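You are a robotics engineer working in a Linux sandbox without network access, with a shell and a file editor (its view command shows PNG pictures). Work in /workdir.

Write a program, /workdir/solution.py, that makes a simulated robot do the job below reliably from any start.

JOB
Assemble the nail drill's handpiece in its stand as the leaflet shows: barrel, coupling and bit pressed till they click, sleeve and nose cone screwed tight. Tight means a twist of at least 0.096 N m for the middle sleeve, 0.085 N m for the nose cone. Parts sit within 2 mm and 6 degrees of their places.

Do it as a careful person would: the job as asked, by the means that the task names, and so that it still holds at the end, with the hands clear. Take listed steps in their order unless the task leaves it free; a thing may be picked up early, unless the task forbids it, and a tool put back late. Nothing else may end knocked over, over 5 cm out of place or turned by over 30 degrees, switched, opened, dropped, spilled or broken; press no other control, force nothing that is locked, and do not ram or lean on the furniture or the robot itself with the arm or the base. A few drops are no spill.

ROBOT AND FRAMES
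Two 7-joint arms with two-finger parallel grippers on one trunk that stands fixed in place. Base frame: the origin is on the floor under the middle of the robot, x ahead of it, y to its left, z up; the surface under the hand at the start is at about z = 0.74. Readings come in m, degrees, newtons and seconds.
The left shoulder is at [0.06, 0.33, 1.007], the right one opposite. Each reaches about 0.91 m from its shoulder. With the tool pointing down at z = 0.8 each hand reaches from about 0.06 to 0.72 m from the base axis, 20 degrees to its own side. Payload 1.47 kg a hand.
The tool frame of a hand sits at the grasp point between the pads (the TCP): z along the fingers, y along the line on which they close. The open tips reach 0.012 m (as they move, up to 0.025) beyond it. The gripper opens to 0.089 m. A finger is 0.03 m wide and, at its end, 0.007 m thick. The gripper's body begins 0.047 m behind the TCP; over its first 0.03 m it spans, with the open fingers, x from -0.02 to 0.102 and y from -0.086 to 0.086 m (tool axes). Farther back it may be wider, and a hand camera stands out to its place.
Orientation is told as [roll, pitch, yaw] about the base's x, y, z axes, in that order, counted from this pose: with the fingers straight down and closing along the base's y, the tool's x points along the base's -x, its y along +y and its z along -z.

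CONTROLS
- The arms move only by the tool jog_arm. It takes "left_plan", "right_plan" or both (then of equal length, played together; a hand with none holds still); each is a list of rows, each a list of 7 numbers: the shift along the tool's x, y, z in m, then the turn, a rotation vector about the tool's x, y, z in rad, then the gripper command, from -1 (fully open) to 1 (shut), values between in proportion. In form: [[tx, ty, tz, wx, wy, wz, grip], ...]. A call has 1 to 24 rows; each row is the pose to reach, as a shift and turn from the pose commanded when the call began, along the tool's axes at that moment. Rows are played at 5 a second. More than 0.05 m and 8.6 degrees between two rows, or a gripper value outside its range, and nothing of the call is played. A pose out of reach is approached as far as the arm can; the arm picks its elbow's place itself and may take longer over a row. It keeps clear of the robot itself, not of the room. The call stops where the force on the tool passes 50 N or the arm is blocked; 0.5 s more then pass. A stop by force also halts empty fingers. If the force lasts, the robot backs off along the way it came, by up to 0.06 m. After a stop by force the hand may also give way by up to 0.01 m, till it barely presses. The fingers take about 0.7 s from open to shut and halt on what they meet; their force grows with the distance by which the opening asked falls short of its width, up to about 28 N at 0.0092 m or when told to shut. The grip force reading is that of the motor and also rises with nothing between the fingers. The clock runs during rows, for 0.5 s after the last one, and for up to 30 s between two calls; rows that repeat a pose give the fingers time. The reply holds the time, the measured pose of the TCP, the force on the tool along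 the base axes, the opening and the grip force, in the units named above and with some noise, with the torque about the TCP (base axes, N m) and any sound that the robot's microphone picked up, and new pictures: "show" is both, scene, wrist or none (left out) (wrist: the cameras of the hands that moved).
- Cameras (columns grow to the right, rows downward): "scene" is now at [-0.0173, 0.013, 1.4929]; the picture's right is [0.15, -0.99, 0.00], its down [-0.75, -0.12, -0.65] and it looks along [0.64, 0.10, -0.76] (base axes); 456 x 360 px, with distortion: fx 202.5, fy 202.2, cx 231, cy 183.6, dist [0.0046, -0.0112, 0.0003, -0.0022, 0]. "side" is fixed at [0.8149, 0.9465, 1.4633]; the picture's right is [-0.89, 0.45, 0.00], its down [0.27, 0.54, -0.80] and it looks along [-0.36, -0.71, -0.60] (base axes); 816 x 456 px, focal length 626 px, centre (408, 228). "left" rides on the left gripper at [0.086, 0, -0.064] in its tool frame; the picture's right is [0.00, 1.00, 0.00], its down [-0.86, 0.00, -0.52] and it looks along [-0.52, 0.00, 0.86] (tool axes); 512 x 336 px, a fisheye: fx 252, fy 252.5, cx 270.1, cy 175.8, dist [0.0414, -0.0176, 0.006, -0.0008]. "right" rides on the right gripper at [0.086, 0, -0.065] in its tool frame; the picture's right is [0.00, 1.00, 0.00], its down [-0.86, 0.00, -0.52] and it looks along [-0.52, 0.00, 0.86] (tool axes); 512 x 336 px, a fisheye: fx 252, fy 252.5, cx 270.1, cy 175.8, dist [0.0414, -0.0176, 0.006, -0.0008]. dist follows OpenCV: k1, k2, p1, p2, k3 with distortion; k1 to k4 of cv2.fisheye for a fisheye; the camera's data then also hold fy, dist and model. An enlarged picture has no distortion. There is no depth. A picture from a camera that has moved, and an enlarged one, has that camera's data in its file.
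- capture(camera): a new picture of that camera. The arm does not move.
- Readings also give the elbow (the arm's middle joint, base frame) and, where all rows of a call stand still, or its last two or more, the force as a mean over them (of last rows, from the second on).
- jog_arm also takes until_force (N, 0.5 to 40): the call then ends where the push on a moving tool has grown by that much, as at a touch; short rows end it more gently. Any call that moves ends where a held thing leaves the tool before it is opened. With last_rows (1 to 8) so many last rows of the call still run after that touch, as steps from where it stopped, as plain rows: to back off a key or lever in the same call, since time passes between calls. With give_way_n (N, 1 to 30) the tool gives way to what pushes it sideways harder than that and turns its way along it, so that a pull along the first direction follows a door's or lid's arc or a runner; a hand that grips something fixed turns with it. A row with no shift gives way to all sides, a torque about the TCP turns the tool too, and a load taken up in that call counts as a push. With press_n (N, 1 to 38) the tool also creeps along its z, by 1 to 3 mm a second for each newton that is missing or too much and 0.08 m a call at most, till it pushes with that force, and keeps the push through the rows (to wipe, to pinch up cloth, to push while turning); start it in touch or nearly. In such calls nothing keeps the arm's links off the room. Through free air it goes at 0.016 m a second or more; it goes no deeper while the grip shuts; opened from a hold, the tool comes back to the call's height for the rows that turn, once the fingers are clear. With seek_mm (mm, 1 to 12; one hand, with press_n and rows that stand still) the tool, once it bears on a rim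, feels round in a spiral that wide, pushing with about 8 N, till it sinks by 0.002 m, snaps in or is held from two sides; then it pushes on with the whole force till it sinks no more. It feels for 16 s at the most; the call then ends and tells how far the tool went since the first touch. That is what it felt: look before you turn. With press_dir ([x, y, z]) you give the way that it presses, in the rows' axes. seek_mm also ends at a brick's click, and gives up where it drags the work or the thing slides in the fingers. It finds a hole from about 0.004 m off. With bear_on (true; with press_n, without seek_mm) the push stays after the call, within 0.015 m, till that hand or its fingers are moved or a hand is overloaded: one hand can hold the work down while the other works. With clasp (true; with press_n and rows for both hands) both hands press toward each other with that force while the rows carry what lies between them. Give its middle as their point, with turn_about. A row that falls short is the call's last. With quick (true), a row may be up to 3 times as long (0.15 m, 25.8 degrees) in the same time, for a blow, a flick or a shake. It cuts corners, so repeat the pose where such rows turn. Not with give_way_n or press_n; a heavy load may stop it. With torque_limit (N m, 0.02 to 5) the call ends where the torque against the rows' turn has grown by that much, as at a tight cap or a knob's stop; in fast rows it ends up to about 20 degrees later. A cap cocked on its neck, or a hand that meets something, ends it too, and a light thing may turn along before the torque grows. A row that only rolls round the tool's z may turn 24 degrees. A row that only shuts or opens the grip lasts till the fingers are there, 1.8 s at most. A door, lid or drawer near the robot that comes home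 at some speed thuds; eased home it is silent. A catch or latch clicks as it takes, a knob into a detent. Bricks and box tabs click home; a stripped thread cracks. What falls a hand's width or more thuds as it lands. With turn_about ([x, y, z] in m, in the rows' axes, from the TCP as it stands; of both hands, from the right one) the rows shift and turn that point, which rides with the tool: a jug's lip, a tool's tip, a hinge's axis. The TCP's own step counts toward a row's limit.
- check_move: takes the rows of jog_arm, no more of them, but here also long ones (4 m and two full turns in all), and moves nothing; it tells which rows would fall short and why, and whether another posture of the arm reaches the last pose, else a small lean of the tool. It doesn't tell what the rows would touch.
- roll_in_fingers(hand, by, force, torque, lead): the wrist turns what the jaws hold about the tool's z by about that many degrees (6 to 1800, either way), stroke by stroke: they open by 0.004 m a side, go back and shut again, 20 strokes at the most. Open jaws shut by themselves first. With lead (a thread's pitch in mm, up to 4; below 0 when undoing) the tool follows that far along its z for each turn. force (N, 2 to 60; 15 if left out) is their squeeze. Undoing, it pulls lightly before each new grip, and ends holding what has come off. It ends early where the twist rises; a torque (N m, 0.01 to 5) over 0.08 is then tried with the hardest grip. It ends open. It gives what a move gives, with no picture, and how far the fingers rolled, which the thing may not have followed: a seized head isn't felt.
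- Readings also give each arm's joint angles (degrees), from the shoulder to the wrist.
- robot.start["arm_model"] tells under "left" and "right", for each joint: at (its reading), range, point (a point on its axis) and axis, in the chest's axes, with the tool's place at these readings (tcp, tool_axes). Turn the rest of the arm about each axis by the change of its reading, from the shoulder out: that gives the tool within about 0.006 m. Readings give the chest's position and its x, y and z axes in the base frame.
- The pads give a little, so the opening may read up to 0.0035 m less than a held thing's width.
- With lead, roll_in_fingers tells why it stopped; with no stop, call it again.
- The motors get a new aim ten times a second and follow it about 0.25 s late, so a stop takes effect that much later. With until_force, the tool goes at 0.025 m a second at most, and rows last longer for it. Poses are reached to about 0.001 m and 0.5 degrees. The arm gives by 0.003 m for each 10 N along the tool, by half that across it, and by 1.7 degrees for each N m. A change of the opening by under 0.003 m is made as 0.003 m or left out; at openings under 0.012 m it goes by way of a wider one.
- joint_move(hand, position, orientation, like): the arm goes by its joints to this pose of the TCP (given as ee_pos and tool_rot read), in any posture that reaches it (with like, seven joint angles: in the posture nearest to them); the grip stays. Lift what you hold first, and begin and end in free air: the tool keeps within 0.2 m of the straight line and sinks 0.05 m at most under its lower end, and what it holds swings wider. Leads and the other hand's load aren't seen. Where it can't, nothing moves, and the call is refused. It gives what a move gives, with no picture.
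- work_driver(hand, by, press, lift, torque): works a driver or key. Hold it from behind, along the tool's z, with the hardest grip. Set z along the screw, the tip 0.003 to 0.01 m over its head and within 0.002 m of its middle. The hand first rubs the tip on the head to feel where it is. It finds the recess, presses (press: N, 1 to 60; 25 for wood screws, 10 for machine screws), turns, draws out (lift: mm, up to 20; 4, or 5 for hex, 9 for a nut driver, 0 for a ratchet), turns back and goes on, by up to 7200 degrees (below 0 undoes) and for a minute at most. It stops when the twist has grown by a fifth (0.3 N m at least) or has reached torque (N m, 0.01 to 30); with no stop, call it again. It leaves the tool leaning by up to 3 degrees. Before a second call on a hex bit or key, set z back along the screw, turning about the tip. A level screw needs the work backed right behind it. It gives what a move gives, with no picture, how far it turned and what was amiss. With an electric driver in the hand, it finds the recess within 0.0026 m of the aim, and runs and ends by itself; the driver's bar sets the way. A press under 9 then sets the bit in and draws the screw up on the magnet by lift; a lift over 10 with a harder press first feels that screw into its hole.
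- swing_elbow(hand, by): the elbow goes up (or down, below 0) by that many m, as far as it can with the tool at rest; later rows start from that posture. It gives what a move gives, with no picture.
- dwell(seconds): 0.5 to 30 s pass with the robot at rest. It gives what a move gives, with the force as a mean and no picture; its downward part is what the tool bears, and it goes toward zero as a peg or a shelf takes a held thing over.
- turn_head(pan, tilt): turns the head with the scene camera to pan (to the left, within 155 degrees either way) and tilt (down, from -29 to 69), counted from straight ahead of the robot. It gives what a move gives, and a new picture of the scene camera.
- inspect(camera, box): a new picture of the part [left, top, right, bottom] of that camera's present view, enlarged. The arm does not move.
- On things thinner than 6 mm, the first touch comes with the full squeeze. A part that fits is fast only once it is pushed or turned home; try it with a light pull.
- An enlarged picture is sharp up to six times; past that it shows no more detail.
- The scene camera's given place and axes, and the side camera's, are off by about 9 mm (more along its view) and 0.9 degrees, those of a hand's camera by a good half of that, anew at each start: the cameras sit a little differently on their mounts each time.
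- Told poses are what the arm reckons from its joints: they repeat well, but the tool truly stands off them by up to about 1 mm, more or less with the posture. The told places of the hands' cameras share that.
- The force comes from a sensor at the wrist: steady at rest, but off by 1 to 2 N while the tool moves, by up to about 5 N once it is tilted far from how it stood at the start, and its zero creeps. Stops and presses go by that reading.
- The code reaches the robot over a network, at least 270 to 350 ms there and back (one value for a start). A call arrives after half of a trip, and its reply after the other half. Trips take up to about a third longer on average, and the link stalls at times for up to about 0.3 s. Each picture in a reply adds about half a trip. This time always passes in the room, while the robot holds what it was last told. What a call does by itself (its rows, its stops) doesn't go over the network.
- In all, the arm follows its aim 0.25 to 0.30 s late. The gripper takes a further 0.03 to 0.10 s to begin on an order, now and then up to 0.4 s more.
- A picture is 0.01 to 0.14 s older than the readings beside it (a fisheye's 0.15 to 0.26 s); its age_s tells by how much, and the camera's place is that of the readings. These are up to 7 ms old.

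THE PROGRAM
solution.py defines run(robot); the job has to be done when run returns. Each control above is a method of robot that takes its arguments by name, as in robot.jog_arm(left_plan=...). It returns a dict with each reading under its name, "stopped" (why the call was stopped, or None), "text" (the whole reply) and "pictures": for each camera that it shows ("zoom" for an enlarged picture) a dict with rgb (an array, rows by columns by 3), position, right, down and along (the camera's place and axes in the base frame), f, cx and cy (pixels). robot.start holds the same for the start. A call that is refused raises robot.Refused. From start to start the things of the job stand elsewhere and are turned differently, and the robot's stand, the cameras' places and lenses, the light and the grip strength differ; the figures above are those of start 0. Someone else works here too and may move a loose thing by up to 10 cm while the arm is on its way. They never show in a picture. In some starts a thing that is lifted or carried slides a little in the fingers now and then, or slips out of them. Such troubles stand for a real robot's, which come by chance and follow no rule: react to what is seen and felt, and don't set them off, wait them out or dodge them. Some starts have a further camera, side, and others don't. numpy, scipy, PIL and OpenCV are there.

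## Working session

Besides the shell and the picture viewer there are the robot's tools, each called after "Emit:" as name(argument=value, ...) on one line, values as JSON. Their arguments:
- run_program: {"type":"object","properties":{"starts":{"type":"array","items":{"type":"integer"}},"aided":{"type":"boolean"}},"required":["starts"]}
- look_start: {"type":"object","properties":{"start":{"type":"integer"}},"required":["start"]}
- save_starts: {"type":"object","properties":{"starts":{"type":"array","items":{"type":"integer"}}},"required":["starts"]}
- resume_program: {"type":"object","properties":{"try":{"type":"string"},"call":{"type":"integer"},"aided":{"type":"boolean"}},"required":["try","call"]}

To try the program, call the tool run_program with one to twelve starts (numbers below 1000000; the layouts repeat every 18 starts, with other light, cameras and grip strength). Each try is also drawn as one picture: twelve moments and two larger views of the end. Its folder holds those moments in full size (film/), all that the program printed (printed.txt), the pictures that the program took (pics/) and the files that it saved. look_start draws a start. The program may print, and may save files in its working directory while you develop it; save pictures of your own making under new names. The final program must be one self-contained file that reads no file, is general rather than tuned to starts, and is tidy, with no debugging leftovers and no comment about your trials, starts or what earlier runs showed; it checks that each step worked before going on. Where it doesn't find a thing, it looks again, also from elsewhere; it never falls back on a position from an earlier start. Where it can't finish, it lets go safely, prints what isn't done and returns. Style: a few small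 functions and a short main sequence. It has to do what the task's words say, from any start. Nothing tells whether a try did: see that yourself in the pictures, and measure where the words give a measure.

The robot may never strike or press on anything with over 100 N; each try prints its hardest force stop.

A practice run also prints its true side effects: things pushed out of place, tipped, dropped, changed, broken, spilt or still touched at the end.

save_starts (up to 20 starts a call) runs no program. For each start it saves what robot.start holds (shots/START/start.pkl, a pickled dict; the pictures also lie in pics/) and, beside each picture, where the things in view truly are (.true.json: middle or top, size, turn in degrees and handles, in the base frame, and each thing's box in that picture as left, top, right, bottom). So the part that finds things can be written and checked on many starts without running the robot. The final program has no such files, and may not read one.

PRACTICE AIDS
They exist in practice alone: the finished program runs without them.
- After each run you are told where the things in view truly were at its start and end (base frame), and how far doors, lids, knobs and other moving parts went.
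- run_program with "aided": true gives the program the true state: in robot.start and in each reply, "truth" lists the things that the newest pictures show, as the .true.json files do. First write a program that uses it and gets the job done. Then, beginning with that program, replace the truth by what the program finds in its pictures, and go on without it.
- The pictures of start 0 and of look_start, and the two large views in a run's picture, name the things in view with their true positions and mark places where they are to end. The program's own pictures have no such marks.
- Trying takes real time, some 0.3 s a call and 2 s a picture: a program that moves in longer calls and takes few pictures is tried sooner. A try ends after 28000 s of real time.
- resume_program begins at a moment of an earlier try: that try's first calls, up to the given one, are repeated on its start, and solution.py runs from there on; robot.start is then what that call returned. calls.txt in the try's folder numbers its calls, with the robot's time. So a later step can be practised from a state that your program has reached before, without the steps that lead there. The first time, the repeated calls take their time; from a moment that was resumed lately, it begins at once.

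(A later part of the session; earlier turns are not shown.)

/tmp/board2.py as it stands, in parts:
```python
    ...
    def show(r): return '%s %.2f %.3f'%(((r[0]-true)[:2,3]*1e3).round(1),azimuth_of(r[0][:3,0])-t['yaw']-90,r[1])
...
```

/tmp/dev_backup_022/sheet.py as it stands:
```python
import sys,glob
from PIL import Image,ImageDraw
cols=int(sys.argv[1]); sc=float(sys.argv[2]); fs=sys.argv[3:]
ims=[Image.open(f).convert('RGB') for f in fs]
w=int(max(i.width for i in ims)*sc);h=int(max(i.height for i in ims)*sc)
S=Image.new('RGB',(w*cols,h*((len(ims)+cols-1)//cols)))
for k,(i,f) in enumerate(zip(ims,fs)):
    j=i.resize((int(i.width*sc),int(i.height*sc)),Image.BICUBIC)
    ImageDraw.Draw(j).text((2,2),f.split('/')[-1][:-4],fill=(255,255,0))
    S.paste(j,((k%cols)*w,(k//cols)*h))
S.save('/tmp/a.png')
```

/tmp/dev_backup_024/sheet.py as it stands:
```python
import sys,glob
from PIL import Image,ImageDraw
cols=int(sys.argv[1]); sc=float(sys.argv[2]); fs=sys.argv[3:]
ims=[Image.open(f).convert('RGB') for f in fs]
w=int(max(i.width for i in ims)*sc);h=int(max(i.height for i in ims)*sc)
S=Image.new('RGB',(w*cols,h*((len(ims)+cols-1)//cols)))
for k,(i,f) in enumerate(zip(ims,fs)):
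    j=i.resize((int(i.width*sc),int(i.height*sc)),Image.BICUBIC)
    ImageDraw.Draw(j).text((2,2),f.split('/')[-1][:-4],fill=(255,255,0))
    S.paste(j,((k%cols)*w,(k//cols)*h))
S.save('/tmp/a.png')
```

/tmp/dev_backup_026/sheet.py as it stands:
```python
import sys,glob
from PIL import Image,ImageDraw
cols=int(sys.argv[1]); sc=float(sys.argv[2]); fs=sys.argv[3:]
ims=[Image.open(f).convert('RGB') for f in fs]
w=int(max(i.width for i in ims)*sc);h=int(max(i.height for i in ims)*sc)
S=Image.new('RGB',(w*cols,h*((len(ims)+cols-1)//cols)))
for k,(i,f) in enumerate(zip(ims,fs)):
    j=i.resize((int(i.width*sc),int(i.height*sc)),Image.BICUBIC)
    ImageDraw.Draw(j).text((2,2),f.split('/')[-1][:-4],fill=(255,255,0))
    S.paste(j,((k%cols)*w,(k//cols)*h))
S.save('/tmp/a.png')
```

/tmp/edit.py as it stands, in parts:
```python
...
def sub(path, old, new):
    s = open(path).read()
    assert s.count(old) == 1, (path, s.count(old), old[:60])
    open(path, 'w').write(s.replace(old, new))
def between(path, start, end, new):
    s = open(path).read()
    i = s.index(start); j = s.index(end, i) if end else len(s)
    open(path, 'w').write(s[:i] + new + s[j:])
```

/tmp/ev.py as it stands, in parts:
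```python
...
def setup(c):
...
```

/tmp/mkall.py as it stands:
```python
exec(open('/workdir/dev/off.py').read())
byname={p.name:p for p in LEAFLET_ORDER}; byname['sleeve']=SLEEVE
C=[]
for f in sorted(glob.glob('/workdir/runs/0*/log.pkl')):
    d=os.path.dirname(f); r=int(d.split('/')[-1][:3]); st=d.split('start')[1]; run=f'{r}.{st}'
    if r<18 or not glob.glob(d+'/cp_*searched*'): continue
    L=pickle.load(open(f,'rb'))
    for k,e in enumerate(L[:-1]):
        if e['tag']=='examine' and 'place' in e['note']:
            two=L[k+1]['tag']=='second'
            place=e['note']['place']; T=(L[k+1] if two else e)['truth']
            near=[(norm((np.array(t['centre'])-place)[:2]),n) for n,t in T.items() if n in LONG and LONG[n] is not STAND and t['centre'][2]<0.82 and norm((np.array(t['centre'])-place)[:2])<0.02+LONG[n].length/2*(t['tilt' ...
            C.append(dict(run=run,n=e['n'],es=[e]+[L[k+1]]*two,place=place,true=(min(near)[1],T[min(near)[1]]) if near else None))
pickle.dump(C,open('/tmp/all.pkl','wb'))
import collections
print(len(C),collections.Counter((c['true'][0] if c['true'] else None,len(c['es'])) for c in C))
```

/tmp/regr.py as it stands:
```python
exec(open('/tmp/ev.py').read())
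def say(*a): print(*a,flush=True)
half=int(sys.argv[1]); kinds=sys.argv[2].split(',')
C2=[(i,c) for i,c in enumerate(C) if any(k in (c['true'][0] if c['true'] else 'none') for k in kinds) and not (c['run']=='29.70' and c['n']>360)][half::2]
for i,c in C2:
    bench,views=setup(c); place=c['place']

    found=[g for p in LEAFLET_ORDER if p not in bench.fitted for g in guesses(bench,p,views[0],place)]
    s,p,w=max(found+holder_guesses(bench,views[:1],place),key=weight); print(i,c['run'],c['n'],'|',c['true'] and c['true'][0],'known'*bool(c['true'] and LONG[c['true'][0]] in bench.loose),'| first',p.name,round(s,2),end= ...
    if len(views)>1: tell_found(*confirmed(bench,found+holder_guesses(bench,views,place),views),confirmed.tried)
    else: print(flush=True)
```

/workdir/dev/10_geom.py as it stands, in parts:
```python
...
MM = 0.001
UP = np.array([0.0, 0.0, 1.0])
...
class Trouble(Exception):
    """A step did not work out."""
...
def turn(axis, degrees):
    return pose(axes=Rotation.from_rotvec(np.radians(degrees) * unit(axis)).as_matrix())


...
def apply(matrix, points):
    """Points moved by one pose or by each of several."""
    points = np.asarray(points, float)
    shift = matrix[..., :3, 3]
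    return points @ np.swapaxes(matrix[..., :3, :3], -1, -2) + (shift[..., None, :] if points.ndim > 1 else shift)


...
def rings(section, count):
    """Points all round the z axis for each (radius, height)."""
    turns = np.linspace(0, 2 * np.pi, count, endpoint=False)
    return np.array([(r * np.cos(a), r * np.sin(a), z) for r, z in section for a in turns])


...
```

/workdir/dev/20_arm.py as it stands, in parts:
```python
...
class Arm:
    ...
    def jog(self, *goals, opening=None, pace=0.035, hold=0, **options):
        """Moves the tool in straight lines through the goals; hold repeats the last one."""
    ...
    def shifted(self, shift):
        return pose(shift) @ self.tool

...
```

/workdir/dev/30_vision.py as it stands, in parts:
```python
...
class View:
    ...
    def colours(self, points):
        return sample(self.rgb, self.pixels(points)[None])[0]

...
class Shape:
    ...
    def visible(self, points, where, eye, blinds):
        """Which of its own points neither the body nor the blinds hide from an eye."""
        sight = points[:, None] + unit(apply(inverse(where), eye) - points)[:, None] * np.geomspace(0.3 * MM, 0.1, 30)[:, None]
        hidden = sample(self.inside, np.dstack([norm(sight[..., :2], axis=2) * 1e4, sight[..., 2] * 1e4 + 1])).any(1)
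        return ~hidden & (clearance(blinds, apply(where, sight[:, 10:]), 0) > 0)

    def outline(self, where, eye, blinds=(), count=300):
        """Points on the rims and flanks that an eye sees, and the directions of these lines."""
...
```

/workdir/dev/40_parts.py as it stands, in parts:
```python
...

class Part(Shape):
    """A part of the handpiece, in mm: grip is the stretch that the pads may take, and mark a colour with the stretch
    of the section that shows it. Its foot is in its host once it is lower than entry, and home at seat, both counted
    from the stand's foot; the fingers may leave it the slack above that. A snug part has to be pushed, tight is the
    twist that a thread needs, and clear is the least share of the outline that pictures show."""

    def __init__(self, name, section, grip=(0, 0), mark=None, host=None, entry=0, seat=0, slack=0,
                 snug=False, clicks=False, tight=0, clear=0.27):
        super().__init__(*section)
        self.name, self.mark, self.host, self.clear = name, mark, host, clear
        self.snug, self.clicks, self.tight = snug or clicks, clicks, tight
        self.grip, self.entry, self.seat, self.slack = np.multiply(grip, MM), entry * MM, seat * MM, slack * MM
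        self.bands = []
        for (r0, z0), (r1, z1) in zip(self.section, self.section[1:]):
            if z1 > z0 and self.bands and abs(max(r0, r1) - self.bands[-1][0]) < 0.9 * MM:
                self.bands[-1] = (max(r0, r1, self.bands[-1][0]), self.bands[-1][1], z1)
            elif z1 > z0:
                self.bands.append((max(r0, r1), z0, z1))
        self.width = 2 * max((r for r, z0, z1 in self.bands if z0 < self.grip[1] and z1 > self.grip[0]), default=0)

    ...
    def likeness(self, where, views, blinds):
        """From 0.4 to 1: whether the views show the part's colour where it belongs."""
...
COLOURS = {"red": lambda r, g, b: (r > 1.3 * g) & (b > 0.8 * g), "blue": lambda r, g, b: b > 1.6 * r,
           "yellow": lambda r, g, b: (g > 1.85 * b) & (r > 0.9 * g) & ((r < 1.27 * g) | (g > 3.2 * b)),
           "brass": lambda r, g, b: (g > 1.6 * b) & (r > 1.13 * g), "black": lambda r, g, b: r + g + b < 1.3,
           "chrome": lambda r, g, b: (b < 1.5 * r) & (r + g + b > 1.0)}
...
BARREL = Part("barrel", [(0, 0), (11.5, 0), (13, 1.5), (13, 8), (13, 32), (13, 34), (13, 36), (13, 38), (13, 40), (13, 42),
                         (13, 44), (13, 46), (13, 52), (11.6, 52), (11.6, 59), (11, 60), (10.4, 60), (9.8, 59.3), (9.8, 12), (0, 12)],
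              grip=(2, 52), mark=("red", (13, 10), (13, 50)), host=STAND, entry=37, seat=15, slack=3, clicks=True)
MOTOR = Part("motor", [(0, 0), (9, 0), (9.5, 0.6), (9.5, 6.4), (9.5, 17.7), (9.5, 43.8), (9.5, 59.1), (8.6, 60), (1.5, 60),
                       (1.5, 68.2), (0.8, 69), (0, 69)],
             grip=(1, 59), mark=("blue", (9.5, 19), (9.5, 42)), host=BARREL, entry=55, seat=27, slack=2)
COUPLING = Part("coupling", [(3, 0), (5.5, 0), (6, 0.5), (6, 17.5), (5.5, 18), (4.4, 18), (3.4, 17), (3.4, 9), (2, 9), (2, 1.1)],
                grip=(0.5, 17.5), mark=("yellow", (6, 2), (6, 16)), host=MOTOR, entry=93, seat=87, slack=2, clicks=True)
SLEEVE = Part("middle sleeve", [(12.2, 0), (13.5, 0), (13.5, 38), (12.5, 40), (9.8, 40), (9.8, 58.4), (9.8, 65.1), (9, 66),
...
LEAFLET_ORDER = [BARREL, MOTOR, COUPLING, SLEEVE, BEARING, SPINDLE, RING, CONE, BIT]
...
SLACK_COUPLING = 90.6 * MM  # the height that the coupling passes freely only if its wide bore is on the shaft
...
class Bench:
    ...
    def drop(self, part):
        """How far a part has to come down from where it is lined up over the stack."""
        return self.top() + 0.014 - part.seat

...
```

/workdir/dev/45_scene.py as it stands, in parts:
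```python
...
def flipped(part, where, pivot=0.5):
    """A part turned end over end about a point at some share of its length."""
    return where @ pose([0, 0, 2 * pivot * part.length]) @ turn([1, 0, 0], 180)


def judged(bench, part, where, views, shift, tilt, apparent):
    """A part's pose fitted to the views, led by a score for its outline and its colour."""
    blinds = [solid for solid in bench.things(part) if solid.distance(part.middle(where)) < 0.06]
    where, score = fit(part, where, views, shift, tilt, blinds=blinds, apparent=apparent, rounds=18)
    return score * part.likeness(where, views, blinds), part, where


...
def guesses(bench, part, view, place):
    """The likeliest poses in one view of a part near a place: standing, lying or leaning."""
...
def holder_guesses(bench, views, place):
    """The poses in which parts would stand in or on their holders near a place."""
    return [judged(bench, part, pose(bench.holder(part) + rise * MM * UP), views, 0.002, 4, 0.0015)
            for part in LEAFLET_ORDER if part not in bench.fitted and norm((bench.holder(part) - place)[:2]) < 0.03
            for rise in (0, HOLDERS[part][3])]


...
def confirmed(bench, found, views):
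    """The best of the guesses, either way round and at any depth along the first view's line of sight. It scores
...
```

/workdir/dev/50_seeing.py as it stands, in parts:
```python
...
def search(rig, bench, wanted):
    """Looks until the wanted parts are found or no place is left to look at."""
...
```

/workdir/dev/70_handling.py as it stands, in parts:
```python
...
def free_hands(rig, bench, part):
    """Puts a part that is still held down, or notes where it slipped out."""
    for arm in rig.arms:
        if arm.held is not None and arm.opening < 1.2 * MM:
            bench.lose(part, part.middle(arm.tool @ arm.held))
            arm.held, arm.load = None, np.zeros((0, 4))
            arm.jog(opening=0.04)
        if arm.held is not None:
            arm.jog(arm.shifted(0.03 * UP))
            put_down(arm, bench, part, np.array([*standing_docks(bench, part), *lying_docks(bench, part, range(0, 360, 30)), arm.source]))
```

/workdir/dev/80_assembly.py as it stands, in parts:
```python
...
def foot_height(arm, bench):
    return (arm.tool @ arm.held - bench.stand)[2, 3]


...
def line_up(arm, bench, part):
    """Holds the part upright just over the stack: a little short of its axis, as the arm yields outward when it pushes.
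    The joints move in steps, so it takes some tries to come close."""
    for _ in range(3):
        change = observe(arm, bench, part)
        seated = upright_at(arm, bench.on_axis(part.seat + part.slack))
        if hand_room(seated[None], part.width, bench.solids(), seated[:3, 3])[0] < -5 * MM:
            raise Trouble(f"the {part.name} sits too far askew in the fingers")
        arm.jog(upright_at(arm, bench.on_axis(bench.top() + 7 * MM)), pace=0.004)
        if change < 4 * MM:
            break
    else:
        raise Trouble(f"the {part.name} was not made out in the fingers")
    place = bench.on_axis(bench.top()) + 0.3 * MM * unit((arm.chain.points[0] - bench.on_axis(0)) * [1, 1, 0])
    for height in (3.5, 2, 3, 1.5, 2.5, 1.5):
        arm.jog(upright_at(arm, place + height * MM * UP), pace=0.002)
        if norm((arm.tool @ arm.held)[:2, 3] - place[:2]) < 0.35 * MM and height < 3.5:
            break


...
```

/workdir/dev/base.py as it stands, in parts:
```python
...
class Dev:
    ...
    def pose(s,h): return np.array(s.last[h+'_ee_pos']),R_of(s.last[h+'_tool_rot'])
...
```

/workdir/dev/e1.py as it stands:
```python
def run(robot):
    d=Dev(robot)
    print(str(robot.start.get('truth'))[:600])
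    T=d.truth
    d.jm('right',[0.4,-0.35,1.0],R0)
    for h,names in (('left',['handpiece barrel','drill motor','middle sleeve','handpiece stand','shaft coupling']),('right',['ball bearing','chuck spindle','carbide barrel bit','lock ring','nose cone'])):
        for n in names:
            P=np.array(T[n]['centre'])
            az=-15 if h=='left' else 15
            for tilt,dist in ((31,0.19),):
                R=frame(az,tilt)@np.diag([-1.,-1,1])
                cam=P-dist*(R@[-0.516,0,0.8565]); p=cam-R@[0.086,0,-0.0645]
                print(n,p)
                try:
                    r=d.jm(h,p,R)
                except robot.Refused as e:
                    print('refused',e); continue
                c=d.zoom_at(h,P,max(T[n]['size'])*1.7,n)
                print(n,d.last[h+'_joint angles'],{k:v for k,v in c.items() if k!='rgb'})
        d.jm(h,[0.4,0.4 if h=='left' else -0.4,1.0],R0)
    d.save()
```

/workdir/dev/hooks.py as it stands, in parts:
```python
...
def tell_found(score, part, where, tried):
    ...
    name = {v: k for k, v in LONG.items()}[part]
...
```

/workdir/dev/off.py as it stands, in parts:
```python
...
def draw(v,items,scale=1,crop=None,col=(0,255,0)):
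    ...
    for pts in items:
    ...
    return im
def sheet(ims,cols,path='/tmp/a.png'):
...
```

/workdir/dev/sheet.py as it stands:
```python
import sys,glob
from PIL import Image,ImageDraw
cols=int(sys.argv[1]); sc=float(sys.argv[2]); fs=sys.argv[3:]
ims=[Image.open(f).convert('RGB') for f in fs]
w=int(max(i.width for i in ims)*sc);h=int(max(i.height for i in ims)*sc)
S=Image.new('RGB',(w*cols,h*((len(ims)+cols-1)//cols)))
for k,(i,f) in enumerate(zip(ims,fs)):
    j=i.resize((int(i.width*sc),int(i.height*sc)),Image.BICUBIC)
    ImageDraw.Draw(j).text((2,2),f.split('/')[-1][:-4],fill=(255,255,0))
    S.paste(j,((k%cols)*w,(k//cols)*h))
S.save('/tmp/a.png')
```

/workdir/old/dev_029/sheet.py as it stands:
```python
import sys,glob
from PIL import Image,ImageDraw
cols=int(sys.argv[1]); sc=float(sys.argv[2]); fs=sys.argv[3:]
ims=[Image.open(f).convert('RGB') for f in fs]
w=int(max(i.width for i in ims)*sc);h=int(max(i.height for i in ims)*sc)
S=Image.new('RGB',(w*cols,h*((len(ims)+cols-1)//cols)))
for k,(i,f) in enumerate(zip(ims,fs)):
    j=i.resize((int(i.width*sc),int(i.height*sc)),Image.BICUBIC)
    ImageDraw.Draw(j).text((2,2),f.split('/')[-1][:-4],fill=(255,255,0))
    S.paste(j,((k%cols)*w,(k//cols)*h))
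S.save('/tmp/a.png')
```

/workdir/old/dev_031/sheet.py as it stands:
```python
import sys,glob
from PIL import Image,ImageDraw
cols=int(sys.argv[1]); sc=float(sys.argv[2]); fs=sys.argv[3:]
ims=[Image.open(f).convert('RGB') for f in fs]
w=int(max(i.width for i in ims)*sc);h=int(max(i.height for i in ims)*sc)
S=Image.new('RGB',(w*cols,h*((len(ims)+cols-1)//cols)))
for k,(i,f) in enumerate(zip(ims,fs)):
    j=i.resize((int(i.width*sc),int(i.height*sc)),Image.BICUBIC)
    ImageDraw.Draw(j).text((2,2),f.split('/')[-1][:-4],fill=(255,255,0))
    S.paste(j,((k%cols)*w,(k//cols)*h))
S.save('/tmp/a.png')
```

```bash
cd /workdir && sed -n 84,135p runs/031_start81/out.txt | cut -c1-220; ls runs/031_start81/d_2[0-9][0-9]*; rm -f /tmp/a.png; python3 dev/sheet.py 2 0.6 runs/031_start81/d_2[5-8][0-9]*
```

```text
1090   last look 0.6707 [-0.1094, 0.1481, -0.6913] 0.5287
1096   at grasp [0.0114, -0.2711, -0.0966] [-0.2, 0.6, -0.1] None
1098   closed 0.0183 27.6 [-0.2, 0.7, 0.3]
1103   !refused a part slipped out of the fingers
1103 TROUBLE a part slipped out of the fingers
1103    truth motor [0.613, 0.349, 0.775] yaw -151.0 tilt 0 [0.74, 0.809]
1116   examine left [0.6138, 0.3495, 0.7549] motor 0.6683
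1129     #199 found motor 0.49 alt 0.12 flip 0.40 err 0.6 tilt 0/0 [0.613, 0.349, 0.774] [-0.0, 0.01, 1.0]
1131   plan left 0 3.1949
1133   plan right 0 4.8823
1133   grasp left 0.028 [[-0.0, 0.0, -1.0], [0.0, -0.0, 0.074]] direct
1144   last look 0.6202 [0.309, 0.0916, -0.766] 0.4578
1150   at grasp [-0.6516, -0.1641, -0.3885] [-0.3, 0.6, -0.1] None
1152   closed 0.0188 28.3 [0.0, 0.0, 0.4]
1159   !refused a part slipped out of the fingers
1159 TROUBLE a part slipped out of the fingers
1159    truth motor [0.612, 0.349, 0.799] yaw -145.0 tilt 1 [0.765, 0.834]
1169   calib left 0 70 [0.6096, 0.0017, 0.7529] 0.4754
1176   calib left 90 45 [0.6093, 0.0003, 0.7531] 0.7104
1183   calib left 20 42 [0.6089, 0.0015, 0.7523] 0.6991
1191   calib left 60 28 [0.6091, 0.0013, 0.7515] 0.753
1202   calib left 0 21 [0.6095, 0.0021, 0.7516] 0.7465
1219   calib right 0 70 [0.6092, 0.001, 0.7525] 0.4554
1226   calib right 90 45 [0.6078, 0.0018, 0.7503] 0.6203
1233   calib right 20 42 [0.6092, 0.0017, 0.7514] 0.6453
1243   calib right 60 28 [0.6087, 0.0017, 0.751] 0.6611
1253   calib right 0 21 [0.6088, 0.0013, 0.7511] 0.7169
1253   calibrated [0.0023, -0.0004, 0.0009, -0.0056, 0.0012, -0.0035, 0.0049, -0.0017, -0.0074, 0.0012, 0.0107, 0.0064, 0.6091, 0.0016, 0.7514] 0.7865
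1273   examine left [0.6128, 0.3493, 0.7549] motor 0.4177
1288     #247 found motor 0.27 alt 0.09 flip 0.19 err 17.8 tilt 102/78 [0.627, 0.308, 0.752] [-0.43, 0.88, -0.22]
1289   plan left 0 5.6889
1291   plan right 0 inf
1291   grasp left 0.028 [[-0.068, 0.998, 0.0], [0.002, -0.022, 0.064]] direct
1303   last look 0.296 [1.7812, -6.1998, 0.2087] 2.0241
1308   at grasp [0.2295, -0.616, -0.2767] [-0.2, 0.8, 0.2] None
1310   closed 0.0183 27.9 [-0.2, 0.7, 0.2]
1317   lifted 0.0183 [-0.1, 0.9, -0.7]
1348     register barrel 0.2876 [0.666, 0.1733, 0.3926] 0.316 from -70 -9
1366     register barrel 0.3127 [-0.1672, 0.6387, 0.2852] 0.2057 from -165 1
1366   held [0.3488, -3.2892, -5.2749] tilt 1.5092 score [0.23, 0.33, 0.33, 0.33] off [-0.2137, -3.5079]
1370     register barrel 0.3371 [-0.1251, 0.4854, 0.3776] 0.3085 from -165 1
1391     register barrel 0.2977 [-0.1941, -0.0297, -0.1423] 0.4919 from -80 -1
1392   held [0.6547, 0.1222, 0.0928] tilt 0.3685 score [0.35, 0.35, 0.35, 0.35] off [0.9681, -0.8415]
1408   poised [-0.1365, -0.173, 76.0506] [0.1, 0.3, 0.0]
1441   #284 jog_arm stopped in row 10 (left hand): the force on the tool changed by as much as was asked; the commanded pose now lies on the row's line, as far along as the tool got
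1441   lowered to [-0.0958, -0.3461, 33.7528] [0.4, 0.1, 2.0]
1441    truth motor [0.608, 0.002, 0.814] yaw -18.0 tilt 179 [0.779, 0.848]
1452     register barrel 0.4278 [-0.5755, -0.1029, 0.1397] 0.3385 from -80 -1
1452   measured [-0.2814, -0.0915, 28.3106] tilt 2.4792 0.37
1452    truth motor [0.608, 0.002, 0.814] yaw -18.0 tilt 179 [0.779, 0.848]
1452    truth stand [0.608, 0.002, 0.772] yaw -89.0 tilt 0 [0.749, 0.795]
1452 == checkpoint 288 done motor t 698.7
runs/031_start81/d_202_pick_motor.jpg
runs/031_start81/d_250_pick_motor.jpg
runs/031_start81/d_267_insert_motor.jpg
runs/031_start81/d_275_insert_motor.jpg
runs/031_start81/d_288_measure_motor.jpg
runs/031_start81/d_295_pick_coupling.jpg
```

View /tmp/a.png

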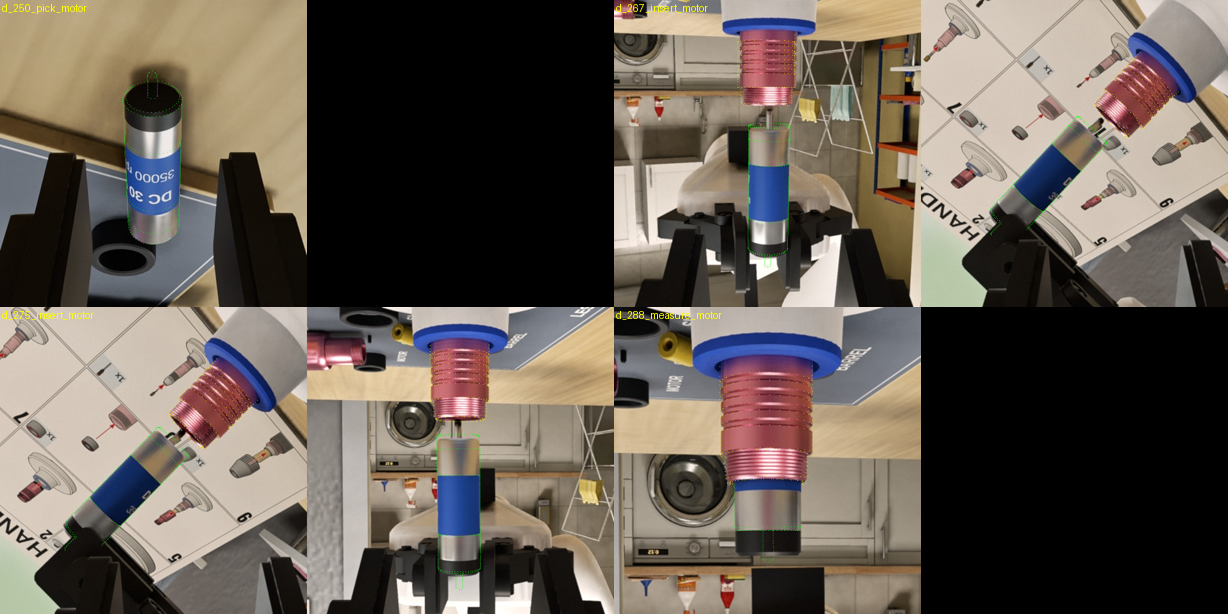

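```bash
cd /workdir && cat /tmp/tab.py; python3 /tmp/tab.py motor 22 24 26 27 29 31 2>&1 | cut -c1-150 | head -80; grep -h -A1 "wiggled" runs/0[23]*/out.txt | grep -B1 "truth coupling" | grep wiggled | cut -c1-80 | head -20
```

```text
import glob,re,sys
part=sys.argv[1]; L={'barrel':60,'motor':69,'coupling':18,'middle sleeve':66,'bearing':8,'spindle':56,'lock ring':18,'nose cone':29,'bit':40}
order=list(L); prev='searched' if part=='barrel' else 'done '+order[order.index(part)-1]
for d in sorted(sum((glob.glob('/workdir/runs/%03d_start*'%int(r)) for r in sys.argv[2:]),[])):
    s=open(d+'/out.txt').read()
    if prev not in s: continue
    s=s.split(prev)[1].split('done '+part)[0]; out=[]; lines=s.split('\n'); pr=None
    for i,l in enumerate(lines):
        m=re.search(r'(lowered|wiggled|hopped|measured)(?: to)? \[(.*?)\]',l)
        if 'poised' in l: out.append('|')
        if 'TROUBLE' in l: out.append('T')
        if 'heard' in l: out.append('*')
        if '  over ' in l: out.append('P')
        if m:
            t=re.search(r'truth (.*?) \[(.*?)\] yaw \S+ tilt (\d+)',lines[i+1])
            out.append('%s%.1f'%(m[1][0],float(m[2].split(',')[2]))+('(%.0f%s)'%(float(t[2].split(',')[2])*1e3-752-L[t[1]]/2,'/'+t[3] if int(t[3])>3 else '') if t else ''))
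    print(d.split('/')[-1].replace('_start','.'),' '.join(out[:16]))
022.10 | l27.3(28) m26.7(28)
022.2 | l27.2(28) m27.3(28)
022.4 | l28.5(28) m28.0(28)
022.5 | l27.2(28) m27.4(28)
022.6 | l27.3(26) m26.6(28)
022.7 T T | l27.3(28) m27.4(28)
022.8 | l33.5(28) m32.9(28) P T P T P T | l27.0(28) m26.6(28)
022.9 | l27.0(28) m26.6(28)
024.1 | l27.5(28) m26.7(28)
024.11 | l26.7(28) m26.8(28)
024.12 | l27.5(28) m27.3(28)
024.13 | l27.3(28) m28.1(28)
024.14 | l27.5(28) m26.8(28)
024.15 | l27.5(28) m27.5(28)
024.16 | l27.3(28) m28.0(28)
024.17 | l28.1(28) m27.5(28)
024.3 | l27.2(28) m26.7(28)
024.4 | l27.7(28) m26.7(28)
024.9 | l27.3(28) m26.6(28)
026.30 | l28.3(28) m27.6(28)
026.32 | l26.9(26) m26.4(26)
026.35 | l27.7(28) m26.7(28)
026.36 | l27.2(26) m26.8(26)
026.37 | l27.4(28) m26.5(28)
026.38 | l27.5(28) m26.3(28)
026.41 | l27.5(28) m27.7(28)
026.42 | l27.4(28) m26.6(28)
026.43 | l27.2(26) m27.6(26)
026.44 | l27.6(28) m27.4(28)
026.45 | l27.4(28) m27.6(28)
026.46 | l27.6(28) m27.6(28)
029.54 | l27.4(28) m27.0(28)
029.57 | l27.1(28) m26.6(28)
029.60 | l26.3(28) m27.6(28)
029.61 | l27.6(28) m26.5(28)
029.62 | l27.1(28) m26.6(28)
029.64 | l27.3(28) m26.7(28)
029.66 | l28.4(28) m27.3(28)
029.67 | l27.6(28) m26.5(28)
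029.68 | l28.8(28) m29.1(28) P T P m26.4(26)
029.69 | l27.6(28) m28.1(28)
029.70 | l27.1(26) m26.6(26)
029.71 | l27.2(28) m26.6(26)
031.73 | l28.1(28) m27.8(28)
031.74 | l27.4(28) m27.7(28)
031.76 | l27.4(28) m26.6(28)
031.77 | l27.4(26) m26.5(28)
031.79 | l27.6(28) m28.0(28)
031.81 T T | l33.8(28/179) m28.3(28/179)
031.82 | l27.3(28) m27.9(28)
031.83 T | l27.8(28) m27.0(28)
031.84 | l28.5(28) m28.2(28)
031.85 | l27.3(28) m27.1(28)
031.86 | l27.5(28) m27.5(28)
031.88 | l27.2(28) m27.4(28)
 896   wiggled to [0.7087, -0.1414, 93.2487] [-0.6, 0.0, 4.6]
1011   wiggled to [-0.4798, -0.3147, 93.6899] [1.8, 2.2, 4.2]
1154   wiggled to [0.2116, 0.0271, 94.0206] [1.6, 2.4, 3.8]
1287   wiggled to [0.3628, 0.5209, 94.0874] [1.3, 1.3, 3.4]
1433   wiggled to [-0.1076, 1.134, 93.9354] [1.3, 0.9, 4.7]
1583   wiggled to [0.494, 1.0918, 93.7897] [1.6, 1.0, 4.0]
1735   wiggled to [0.5959, 0.9368, 94.0566] [1.5, 1.2, 3.1]
1876   wiggled to [0.6592, -0.0097, 93.3142] [1.2, 1.7, 4.3]
2017   wiggled to [0.1535, -0.0517, 93.5421] [1.9, 2.4, 3.4]
2309   wiggled to [0.7106, 0.2154, 94.113] [1.5, 1.5, 3.1]
2449   wiggled to [-0.7544, 0.551, 94.1189] [1.9, 1.7, 3.8]
2572   wiggled to [-0.445, 0.8535, 94.0479] [2.0, 1.4, 3.2]
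2696   wiggled to [0.1855, 0.331, 93.9908] [1.8, 2.1, 3.9]
2794   wiggled to [0.3613, 0.5969, 94.0945] [2.6, 2.5, 2.2]
2879   wiggled to [0.4225, 0.9439, 93.7942] [1.5, 1.7, 4.2]
2984   wiggled to [-0.3588, 0.6975, 93.2668] [2.1, 1.7, 3.3]
3087   wiggled to [0.5452, -0.0327, 94.002] [1.2, 1.6, 3.6]
3233   wiggled to [0.0802, 0.4324, 94.7124] [2.1, 2.8, 2.3]
3282   wiggled to [0.2538, 0.257, 94.6863] [1.0, 1.4, 3.4]
3351   wiggled to [-0.403, 0.2442, 93.6543] [1.3, 1.5, 3.5]
```

```bash
cd /workdir && cat > /tmp/ed1.py <<'EOF'
exec(open('/tmp/edit.py').read())
import re
p='/workdir/dev/40_parts.py'
s=open(p).read()
s=re.sub(r'mark=(\("\w+", \([^)]*\), \([^)]*\)\))',r'marks=[\1]',s)
open(p,'w').write(s)
between(p,'class Part(Shape):','        self.snug, self.clicks','''class Part(Shape):
    """A part of the handpiece, in mm: grip is the stretch that the pads may take, and marks are colours, each with the
    stretch of the section that shows it. Its foot is in its host once it is lower than entry, and home at seat, both
    counted from the stand's foot; the fingers may leave it the slack above that. If it comes to rest between the
    inverted heights without a click, it is upside down. A snug part has to be pushed, tight is the twist that a thread
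    needs, and clear is the least share of the outline that pictures show."""

    def __init__(self, name, section, grip=(0, 0), marks=(), host=None, entry=0, seat=0, slack=0, inverted=(0, 0),
                 snug=False, clicks=False, tight=0, clear=0.27):
        super().__init__(*section)
        self.name, self.marks, self.host, self.clear = name, marks, host, clear
''')
EOF
cat /tmp/edit.py; python3 /tmp/ed1.py; sed -n 1,45p dev/40_parts.py; grep -n "flipped\|SLACK_COUPLING" dev/[1-8]*.py
```

```text
import re
def sub(path, old, new):
    s = open(path).read()
    assert s.count(old) == 1, (path, s.count(old), old[:60])
    open(path, 'w').write(s.replace(old, new))
def between(path, start, end, new):
    s = open(path).read()
    i = s.index(start); j = s.index(end, i) if end else len(s)
    open(path, 'w').write(s[:i] + new + s[j:])

# ---------------------------------------------------------------- the kit

class Part(Shape):
    """A part of the handpiece, in mm: grip is the stretch that the pads may take, and marks are colours, each with the
    stretch of the section that shows it. Its foot is in its host once it is lower than entry, and home at seat, both
    counted from the stand's foot; the fingers may leave it the slack above that. If it comes to rest between the
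    inverted heights without a click, it is upside down. A snug part has to be pushed, tight is the twist that a thread
    needs, and clear is the least share of the outline that pictures show."""

    def __init__(self, name, section, grip=(0, 0), marks=(), host=None, entry=0, seat=0, slack=0, inverted=(0, 0),
                 snug=False, clicks=False, tight=0, clear=0.27):
        super().__init__(*section)
        self.name, self.marks, self.host, self.clear = name, marks, host, clear
        self.snug, self.clicks, self.tight = snug or clicks, clicks, tight
        self.grip, self.entry, self.seat, self.slack = np.multiply(grip, MM), entry * MM, seat * MM, slack * MM
        self.bands = []
        for (r0, z0), (r1, z1) in zip(self.section, self.section[1:]):
            if z1 > z0 and self.bands and abs(max(r0, r1) - self.bands[-1][0]) < 0.9 * MM:
                self.bands[-1] = (max(r0, r1, self.bands[-1][0]), self.bands[-1][1], z1)
            elif z1 > z0:
                self.bands.append((max(r0, r1), z0, z1))
        self.width = 2 * max((r for r, z0, z1 in self.bands if z0 < self.grip[1] and z1 > self.grip[0]), default=0)

    def solids(self, where):
        return [Solid(where @ pose([0, 0, (z0 + z1) / 2]), r, (z1 - z0) / 2) for r, z0, z1 in self.bands]

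    def likeness(self, where, views, blinds):
        """From 0.4 to 1: whether the views show the part's colour where it belongs."""
        colour, *ends = self.mark
        points, hits = rings(MM * np.linspace(*ends, 5), 24), []
        for view in views:
            seen = self.visible(points, where, view.eye, blinds)
            rgb = view.colours(apply(where, points))[seen] + 5
            hits += list(COLOURS[colour](*(rgb / view.white).T / np.median(view.rgb[::8, ::8, 1])))
        return 0.4 + 0.6 * min(1.0, (sum(hits) + 2) / (0.5 * len(hits) + 3))


COLOURS = {"red": lambda r, g, b: (r > 1.3 * g) & (b > 0.8 * g), "blue": lambda r, g, b: b > 1.6 * r,
           "yellow": lambda r, g, b: (g > 1.85 * b) & (r > 0.9 * g) & ((r < 1.27 * g) | (g > 3.2 * b)),
           "brass": lambda r, g, b: (g > 1.6 * b) & (r > 1.13 * g), "black": lambda r, g, b: r + g + b < 1.3,
           "chrome": lambda r, g, b: (b < 1.5 * r) & (r + g + b > 1.0)}

STAND = Part("stand", [(0, 0), (55, 0), (55, 12), (52, 15), (26, 15), (21, 18.2), (21, 39), (21, 42), (20, 43), (14.9, 43),
                       (13.4, 41.5), (13.4, 39), (13.4, 15), (0, 15)])
dev/40_parts.py:72:SLACK_COUPLING = 90.6 * MM  # the height that the coupling passes freely only if its wide bore is on the shaft
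dev/45_scene.py:98:def flipped(part, where, pivot=0.5):
dev/45_scene.py:163:                  for start in (where, flipped(part, where)) for depth in (-0.008, 0, 0.008)]
dev/45_scene.py:166:            for start in [where, where] + [flipped(part, where, pivot) for pivot in (0, 0.5, 0.5, 1)]]
dev/45_scene.py:170:        where = flipped(part, where)
dev/50_seeing.py:119:        where = flipped(part, where) if part is RING and where[2, 2] < 0 else where
dev/80_assembly.py:111:    if part is COUPLING and arm.rig.clicks == clicks and foot_height(arm, bench) < SLACK_COUPLING:
dev/80_assembly.py:112:        arm.held = flipped(part, arm.held)
```

```bash
cd /workdir && cat > /tmp/ed2.py <<'EOF'
exec(open('/tmp/edit.py').read())
p='/workdir/dev/40_parts.py'
sub(p,'''        self.grip, self.entry, self.seat, self.slack = np.multiply(grip, MM), entry * MM, seat * MM, slack * MM
''','''        self.grip, self.inverted = np.multiply([grip, inverted], MM)
        self.entry, self.seat, self.slack = entry * MM, seat * MM, slack * MM
''')
between(p,'    def likeness(','COLOURS =','''    def likeness(self, where, views, blinds):
        """Whether the views show the part's colours where they belong: a factor from 0.4 to 1 for each of them."""
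        product = 1.0
        for colour, *ends in self.marks:
            points, hits = rings(MM * np.linspace(*ends, 5), 24), []
            for view in views:
                rgb = view.colours(apply(where, points))[self.visible(points, where, view.eye, blinds)] + 5
                hits += list(COLOURS[colour](*(rgb / view.white).T / np.median(view.rgb[::8, ::8, 1])))
            product *= 0.4 + 0.6 * min(1.0, (sum(hits) + 2) / (0.5 * len(hits) + 3))
        return product


''')
sub(p,'''             grip=(1, 59), marks=[("blue", (9.5, 19), (9.5, 42))], host=BARREL, entry=55, seat=27, slack=2)''',
'''             grip=(1, 59), marks=[("blue", (9.5, 19), (9.5, 42)), ("black", (9.5, 1), (9.5, 5.5))],
             host=BARREL, entry=55, seat=27, slack=2, inverted=(32, 39))''')
sub(p,'''host=MOTOR, entry=93, seat=87, slack=2, clicks=True)''','''
                host=MOTOR, entry=93, seat=87, slack=2, inverted=(0, 90.6), clicks=True)''')
s=open(p).read(); s=s.replace(', \n',',\n'); s=re.sub(r'SLACK_COUPLING.*\n','',s); open(p,'w').write(s)
p='/workdir/dev/45_scene.py'
between(p,'def flipped(','def judged','''def flipped(part, where, pivot=None):
    """A part turned end over end about a point at some height in it, or else about the middle of its grip."""
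    return where @ pose(2 * (part.grip.mean() if pivot is None else pivot) * UP) @ turn([1, 0, 0], 180)


''')
sub(p,'for start in (where, flipped(part, where)) for depth','for start in (where, flipped(part, where, part.length / 2)) for depth')
sub(p,'for pivot in (0, 0.5, 0.5, 1)]]','for pivot in (None, 0, part.length / 2, part.length)]]')
p='/workdir/dev/80_assembly.py'
sub(p,'''    if part is COUPLING and arm.rig.clicks == clicks and foot_height(arm, bench) < SLACK_COUPLING:
        arm.held = flipped(part, arm.held)
        raise Trouble("the coupling is upside down")
''','')
sub(p,'''    for _ in range(3):
        if part.snug and arm.rig.clicks''','''    if arm.rig.clicks == clicks and part.inverted[0] < foot_height(arm, bench) < part.inverted[1]:
        arm.held, arm.source = flipped(part, arm.held), flipped(part, arm.source)
        raise Trouble(f"the {part.name} is upside down")
    for _ in range(3):
        if part.snug and arm.rig.clicks''')
p='/workdir/dev/70_handling.py'
sub(p,'arm.jog(arm.shifted(0.03 * UP))','arm.jog(arm.shifted((bench.drop(part) + 0.01) * UP), pace=0.01)')
EOF
python3 /tmp/ed2.py && ./full.sh && python3 - <<'EOF'
import glob,re
for f in sorted(glob.glob('/workdir/runs/0[23]*/out.txt')):
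    L=open(f).read().split('\n')
    for i,l in enumerate(L):
        if 'wiggled' in l and 'truth coupling' in L[i+1] and float(re.search(r'\[(.*?)\]',l)[1].split(',')[2])<92.3: print(f[14:26],l,L[i+1],L[i-1][:150])
EOF
python3 /tmp/mkall.py && (python3 /tmp/regr.py 0 motor > /tmp/r0.txt & python3 /tmp/regr.py 1 motor > /tmp/r1.txt; wait; cat /tmp/r0.txt /tmp/r1.txt | sort -n | awk '{$1=$1};1' | sed 's/drill motor//; s/\[.*//' | cut -c1-110)
```

```text
607 Counter({(None, 2): 105, ('shaft coupling', 2): 77, ('nose cone', 2): 76, ('middle sleeve', 2): 57, ('handpiece barrel', 2): 53, ('drill motor', 2): 46, ('lock ring', 2): 41, ('ball bearing', 2): 40, ('chuck spindle', 2): 35, ('carbide barrel bit', 2): 34, (None, 1): 32, ('middle sleeve', 1): 4, ('nose cone', 1): 3, ('drill motor', 1): 3, ('shaft coupling', 1): 1})
3 18.0 73 |  | first motor 0.54 #114 found motor 0.42 alt 0.09 flip 0.15 err 1.2 tilt 0/0 
15 18.5 84 |  | first motor 0.55 #119 found motor 0.49 alt 0.15 flip 0.15 err 0.6 tilt 0/0 
39 22.6 108 |  | first motor 0.6 #136 found motor 0.51 alt 0.16 flip 0.16 err 1.2 tilt 0/0 
49 24.1 81 |  | first motor 0.65 #115 found motor 0.52 alt 0.24 flip 0.17 err 0.5 tilt 0/0 
63 24.11 104 |  | first motor 0.59 #127 found motor 0.51 alt 0.14 flip 0.15 err 1.8 tilt 0/0 
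77 24.12 118 |  | first motor 0.69 #143 found motor 0.61 alt 0.12 flip 0.19 err 0.8 tilt 0/0 
86 24.15 92 |  | first motor 0.61 #124 found motor 0.49 alt 0.16 flip 0.14 err 1.9 tilt 0/0 
96 24.17 91 |  | first motor 0.62 #126 found motor 0.48 alt 0.14 flip 0.16 err 1.7 tilt 0/0 
106 24.4 92 |  | first motor 0.62 #119 found motor 0.57 alt 0.25 flip 0.19 err 0.6 tilt 0/0 
116 24.5 86 |  | first motor 0.56 #121 found motor 0.50 alt 0.14 flip 0.15 err 0.9 tilt 0/0 
136 24.9 94 |  | first motor 0.68 #125 found motor 0.51 alt 0.15 flip 0.17 err 0.6 tilt 0/0 
147 26.37 81 |  | first motor 0.65 #114 found motor 0.54 alt 0.24 flip 0.18 err 0.9 tilt 0/0 
157 26.38 87 |  | first motor 0.51 #136 found motor 0.39 alt 0.11 flip 0.14 err 1.1 tilt 0/0 
168 26.41 90 |  | first motor 0.56 #125 found motor 0.38 alt 0.14 flip 0.14 err 0.7 tilt 0/0 
178 26.43 70 |  | first motor 0.64 #119 found motor 0.53 alt 0.10 flip 0.18 err 0.9 tilt 0/0 
182 26.43 97 |  known | first spindle 0.28 #119 found bit 0.00 alt 0.13 flip 0.18 err 478.3 tilt 90/3 
201 26.45 97 |  | first motor 0.62 #122 found motor 0.55 alt 0.14 flip 0.19 err 0.3 tilt 0/0 
213 29.54 99 |  | first motor 0.64 #130 found motor 0.58 alt 0.13 flip 0.18 err 0.4 tilt 0/0 
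223 29.57 80 |  | first motor 0.49 #119 found motor 0.52 alt 0.19 flip 0.18 err 1.4 tilt 0/0 
237 29.60 102 |  | first motor 0.68 #130 found motor 0.59 alt 0.14 flip 0.20 err 1.1 tilt 0/0 
247 29.61 70 |  | first motor 0.55 #147 found motor 0.44 alt 0.15 flip 0.14 err 0.8 tilt 0/0 
268 29.62 101 |  | first motor 0.67 #132 found motor 0.40 alt 0.12 flip 0.12 err 2.3 tilt 0/0 
280 29.64 102 |  | first motor 0.57 #260 found motor 0.53 alt 0.16 flip 0.17 err 0.6 tilt 0/0 
336 29.66 82 |  | first motor 0.72 #111 found motor 0.44 alt 0.13 flip 0.16 err 0.8 tilt 0/0 
345 29.67 94 |  | first motor 0.64 #134 found motor 0.50 alt 0.13 flip 0.15 err 1.7 tilt 0/0 
358 29.68 95 |  | first motor 0.67 #119 found motor 0.44 alt 0.12 flip 0.12 err 2.5 tilt 0/0 
367 29.69 95 |  | first motor 0.67 #128 found motor 0.52 alt 0.11 flip 0.16 err 1.6 tilt 0/0 
380 29.70 97 |  | first motor 0.62 #128 found motor 0.49 alt 0.14 flip 0.19 err 2.1 tilt 0/0 
457 29.71 102 |  | first motor 0.66 #131 found motor 0.57 alt 0.14 flip 0.18 err 1.6 tilt 0/0 
468 31.73 93 |  | first motor 0.65 #128 found motor 0.47 alt 0.25 flip 0.15 err 1.4 tilt 0/0 
480 31.74 89 |  | first motor 0.51 #147 found motor 0.37 alt 0.12 flip 0.12 err 1.3 tilt 0/0 
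496 31.76 92 |  | first motor 0.67 #121 found motor 0.55 alt 0.39 flip 0.19 err 1.6 tilt 1/0 
507 31.77 89 |  | first motor 0.54 #126 found motor 0.46 alt 0.14 flip 0.14 err 0.9 tilt 0/0 
521 31.79 68 |  | first motor 0.62 #113 found motor 0.64 alt 0.14 flip 0.19 err 0.6 tilt 0/0 
524 31.79 91 |  known | first nose cone 0.3 #113 found spindle 0.00 alt 0.14 flip 0.15 err 445.8 tilt 104/0 
534 31.81 98 |  | first motor 0.67 #123 found motor 0.50 alt 0.14 flip 0.15 err 0.8 tilt 0/0 
538 31.81 197 |  | first motor 0.67 #123 found motor 0.49 alt 0.12 flip 0.17 err 0.6 tilt 0/0 
548 31.82 78 |  | first motor 0.57 #128 found motor 0.55 alt 0.18 flip 0.18 err 1.0 tilt 0/0 
564 31.83 107 |  | first motor 0.63 #119 found motor 0.54 alt 0.16 flip 0.17 err 1.4 tilt 0/0 
567 31.83 206 |  | first motor 0.28 #119 found motor 0.53 alt 0.19 flip 0.15 err 1.0 tilt 90/90 
574 31.84 83 |  | first motor 0.68 #112 found motor 0.50 alt 0.13 flip 0.18 err 1.2 tilt 0/0 
582 31.85 93 |  | first motor 0.63 #132 found motor 0.56 alt 0.11 flip 0.20 err 0.5 tilt 0/0 
592 31.86 90 |  | first motor 0.67 #118 found motor 0.50 alt 0.13 flip 0.16 err 0.8 tilt 0/0 
602 31.88 92 |  | first motor 0.67 #118 found motor 0.52 alt 0.12 flip 0.19 err 0.5 tilt 0/0 
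```

```bash
cd /workdir && cat > /tmp/c81.py <<'EOF'
exec(open('/tmp/ev.py').read())
def say(*a): print(*a,flush=True)
for i,c in enumerate(C):
    if c['run']=='31.81' and 230<c['n']<250:
        ims=[]
        for rep in range(3):
            bench,views=setup(c); place=c['place']
            found=[g for p in LEAFLET_ORDER if p not in bench.fitted for g in guesses(bench,p,views[0],place)]
            s,p,w=max(found+holder_guesses(bench,views[:1],place),key=weight); print(i,c['run'],c['n'],'|',c['true'] and c['true'][0],'| first',p.name,round(s,2),end=' ')
            r=confirmed(bench,found+holder_guesses(bench,views,place),views); tell_found(*r,confirmed.tried)
        ims=[draw(v,[r[1].outline(r[2],v.eye,count=900)[0]]) for v in views]
        sheet(ims,2)
EOF
rm -f /tmp/a.png; python3 /tmp/c81.py; cat /tmp/r0.txt /tmp/r1.txt | wc -l
```

```text
539 31.81 243 | None | first motor 0.42     #123 found motor 0.49 alt 0.12 flip 0.35 err 1.8 tilt 77/78 [0.635 0.293 0.755] [ 0.43 -0.88  0.22]
539 31.81 243 | None | first motor 0.51     #123 found motor 0.44 alt 0.12 flip 0.35 err 1.5 tilt 77/78 [0.635 0.291 0.756] [ 0.43 -0.88  0.22]
539 31.81 243 | None | first motor 0.42     #123 found motor 0.44 alt 0.08 flip 0.35 err 1.5 tilt 77/78 [0.635 0.291 0.756] [ 0.43 -0.88  0.22]
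44
```

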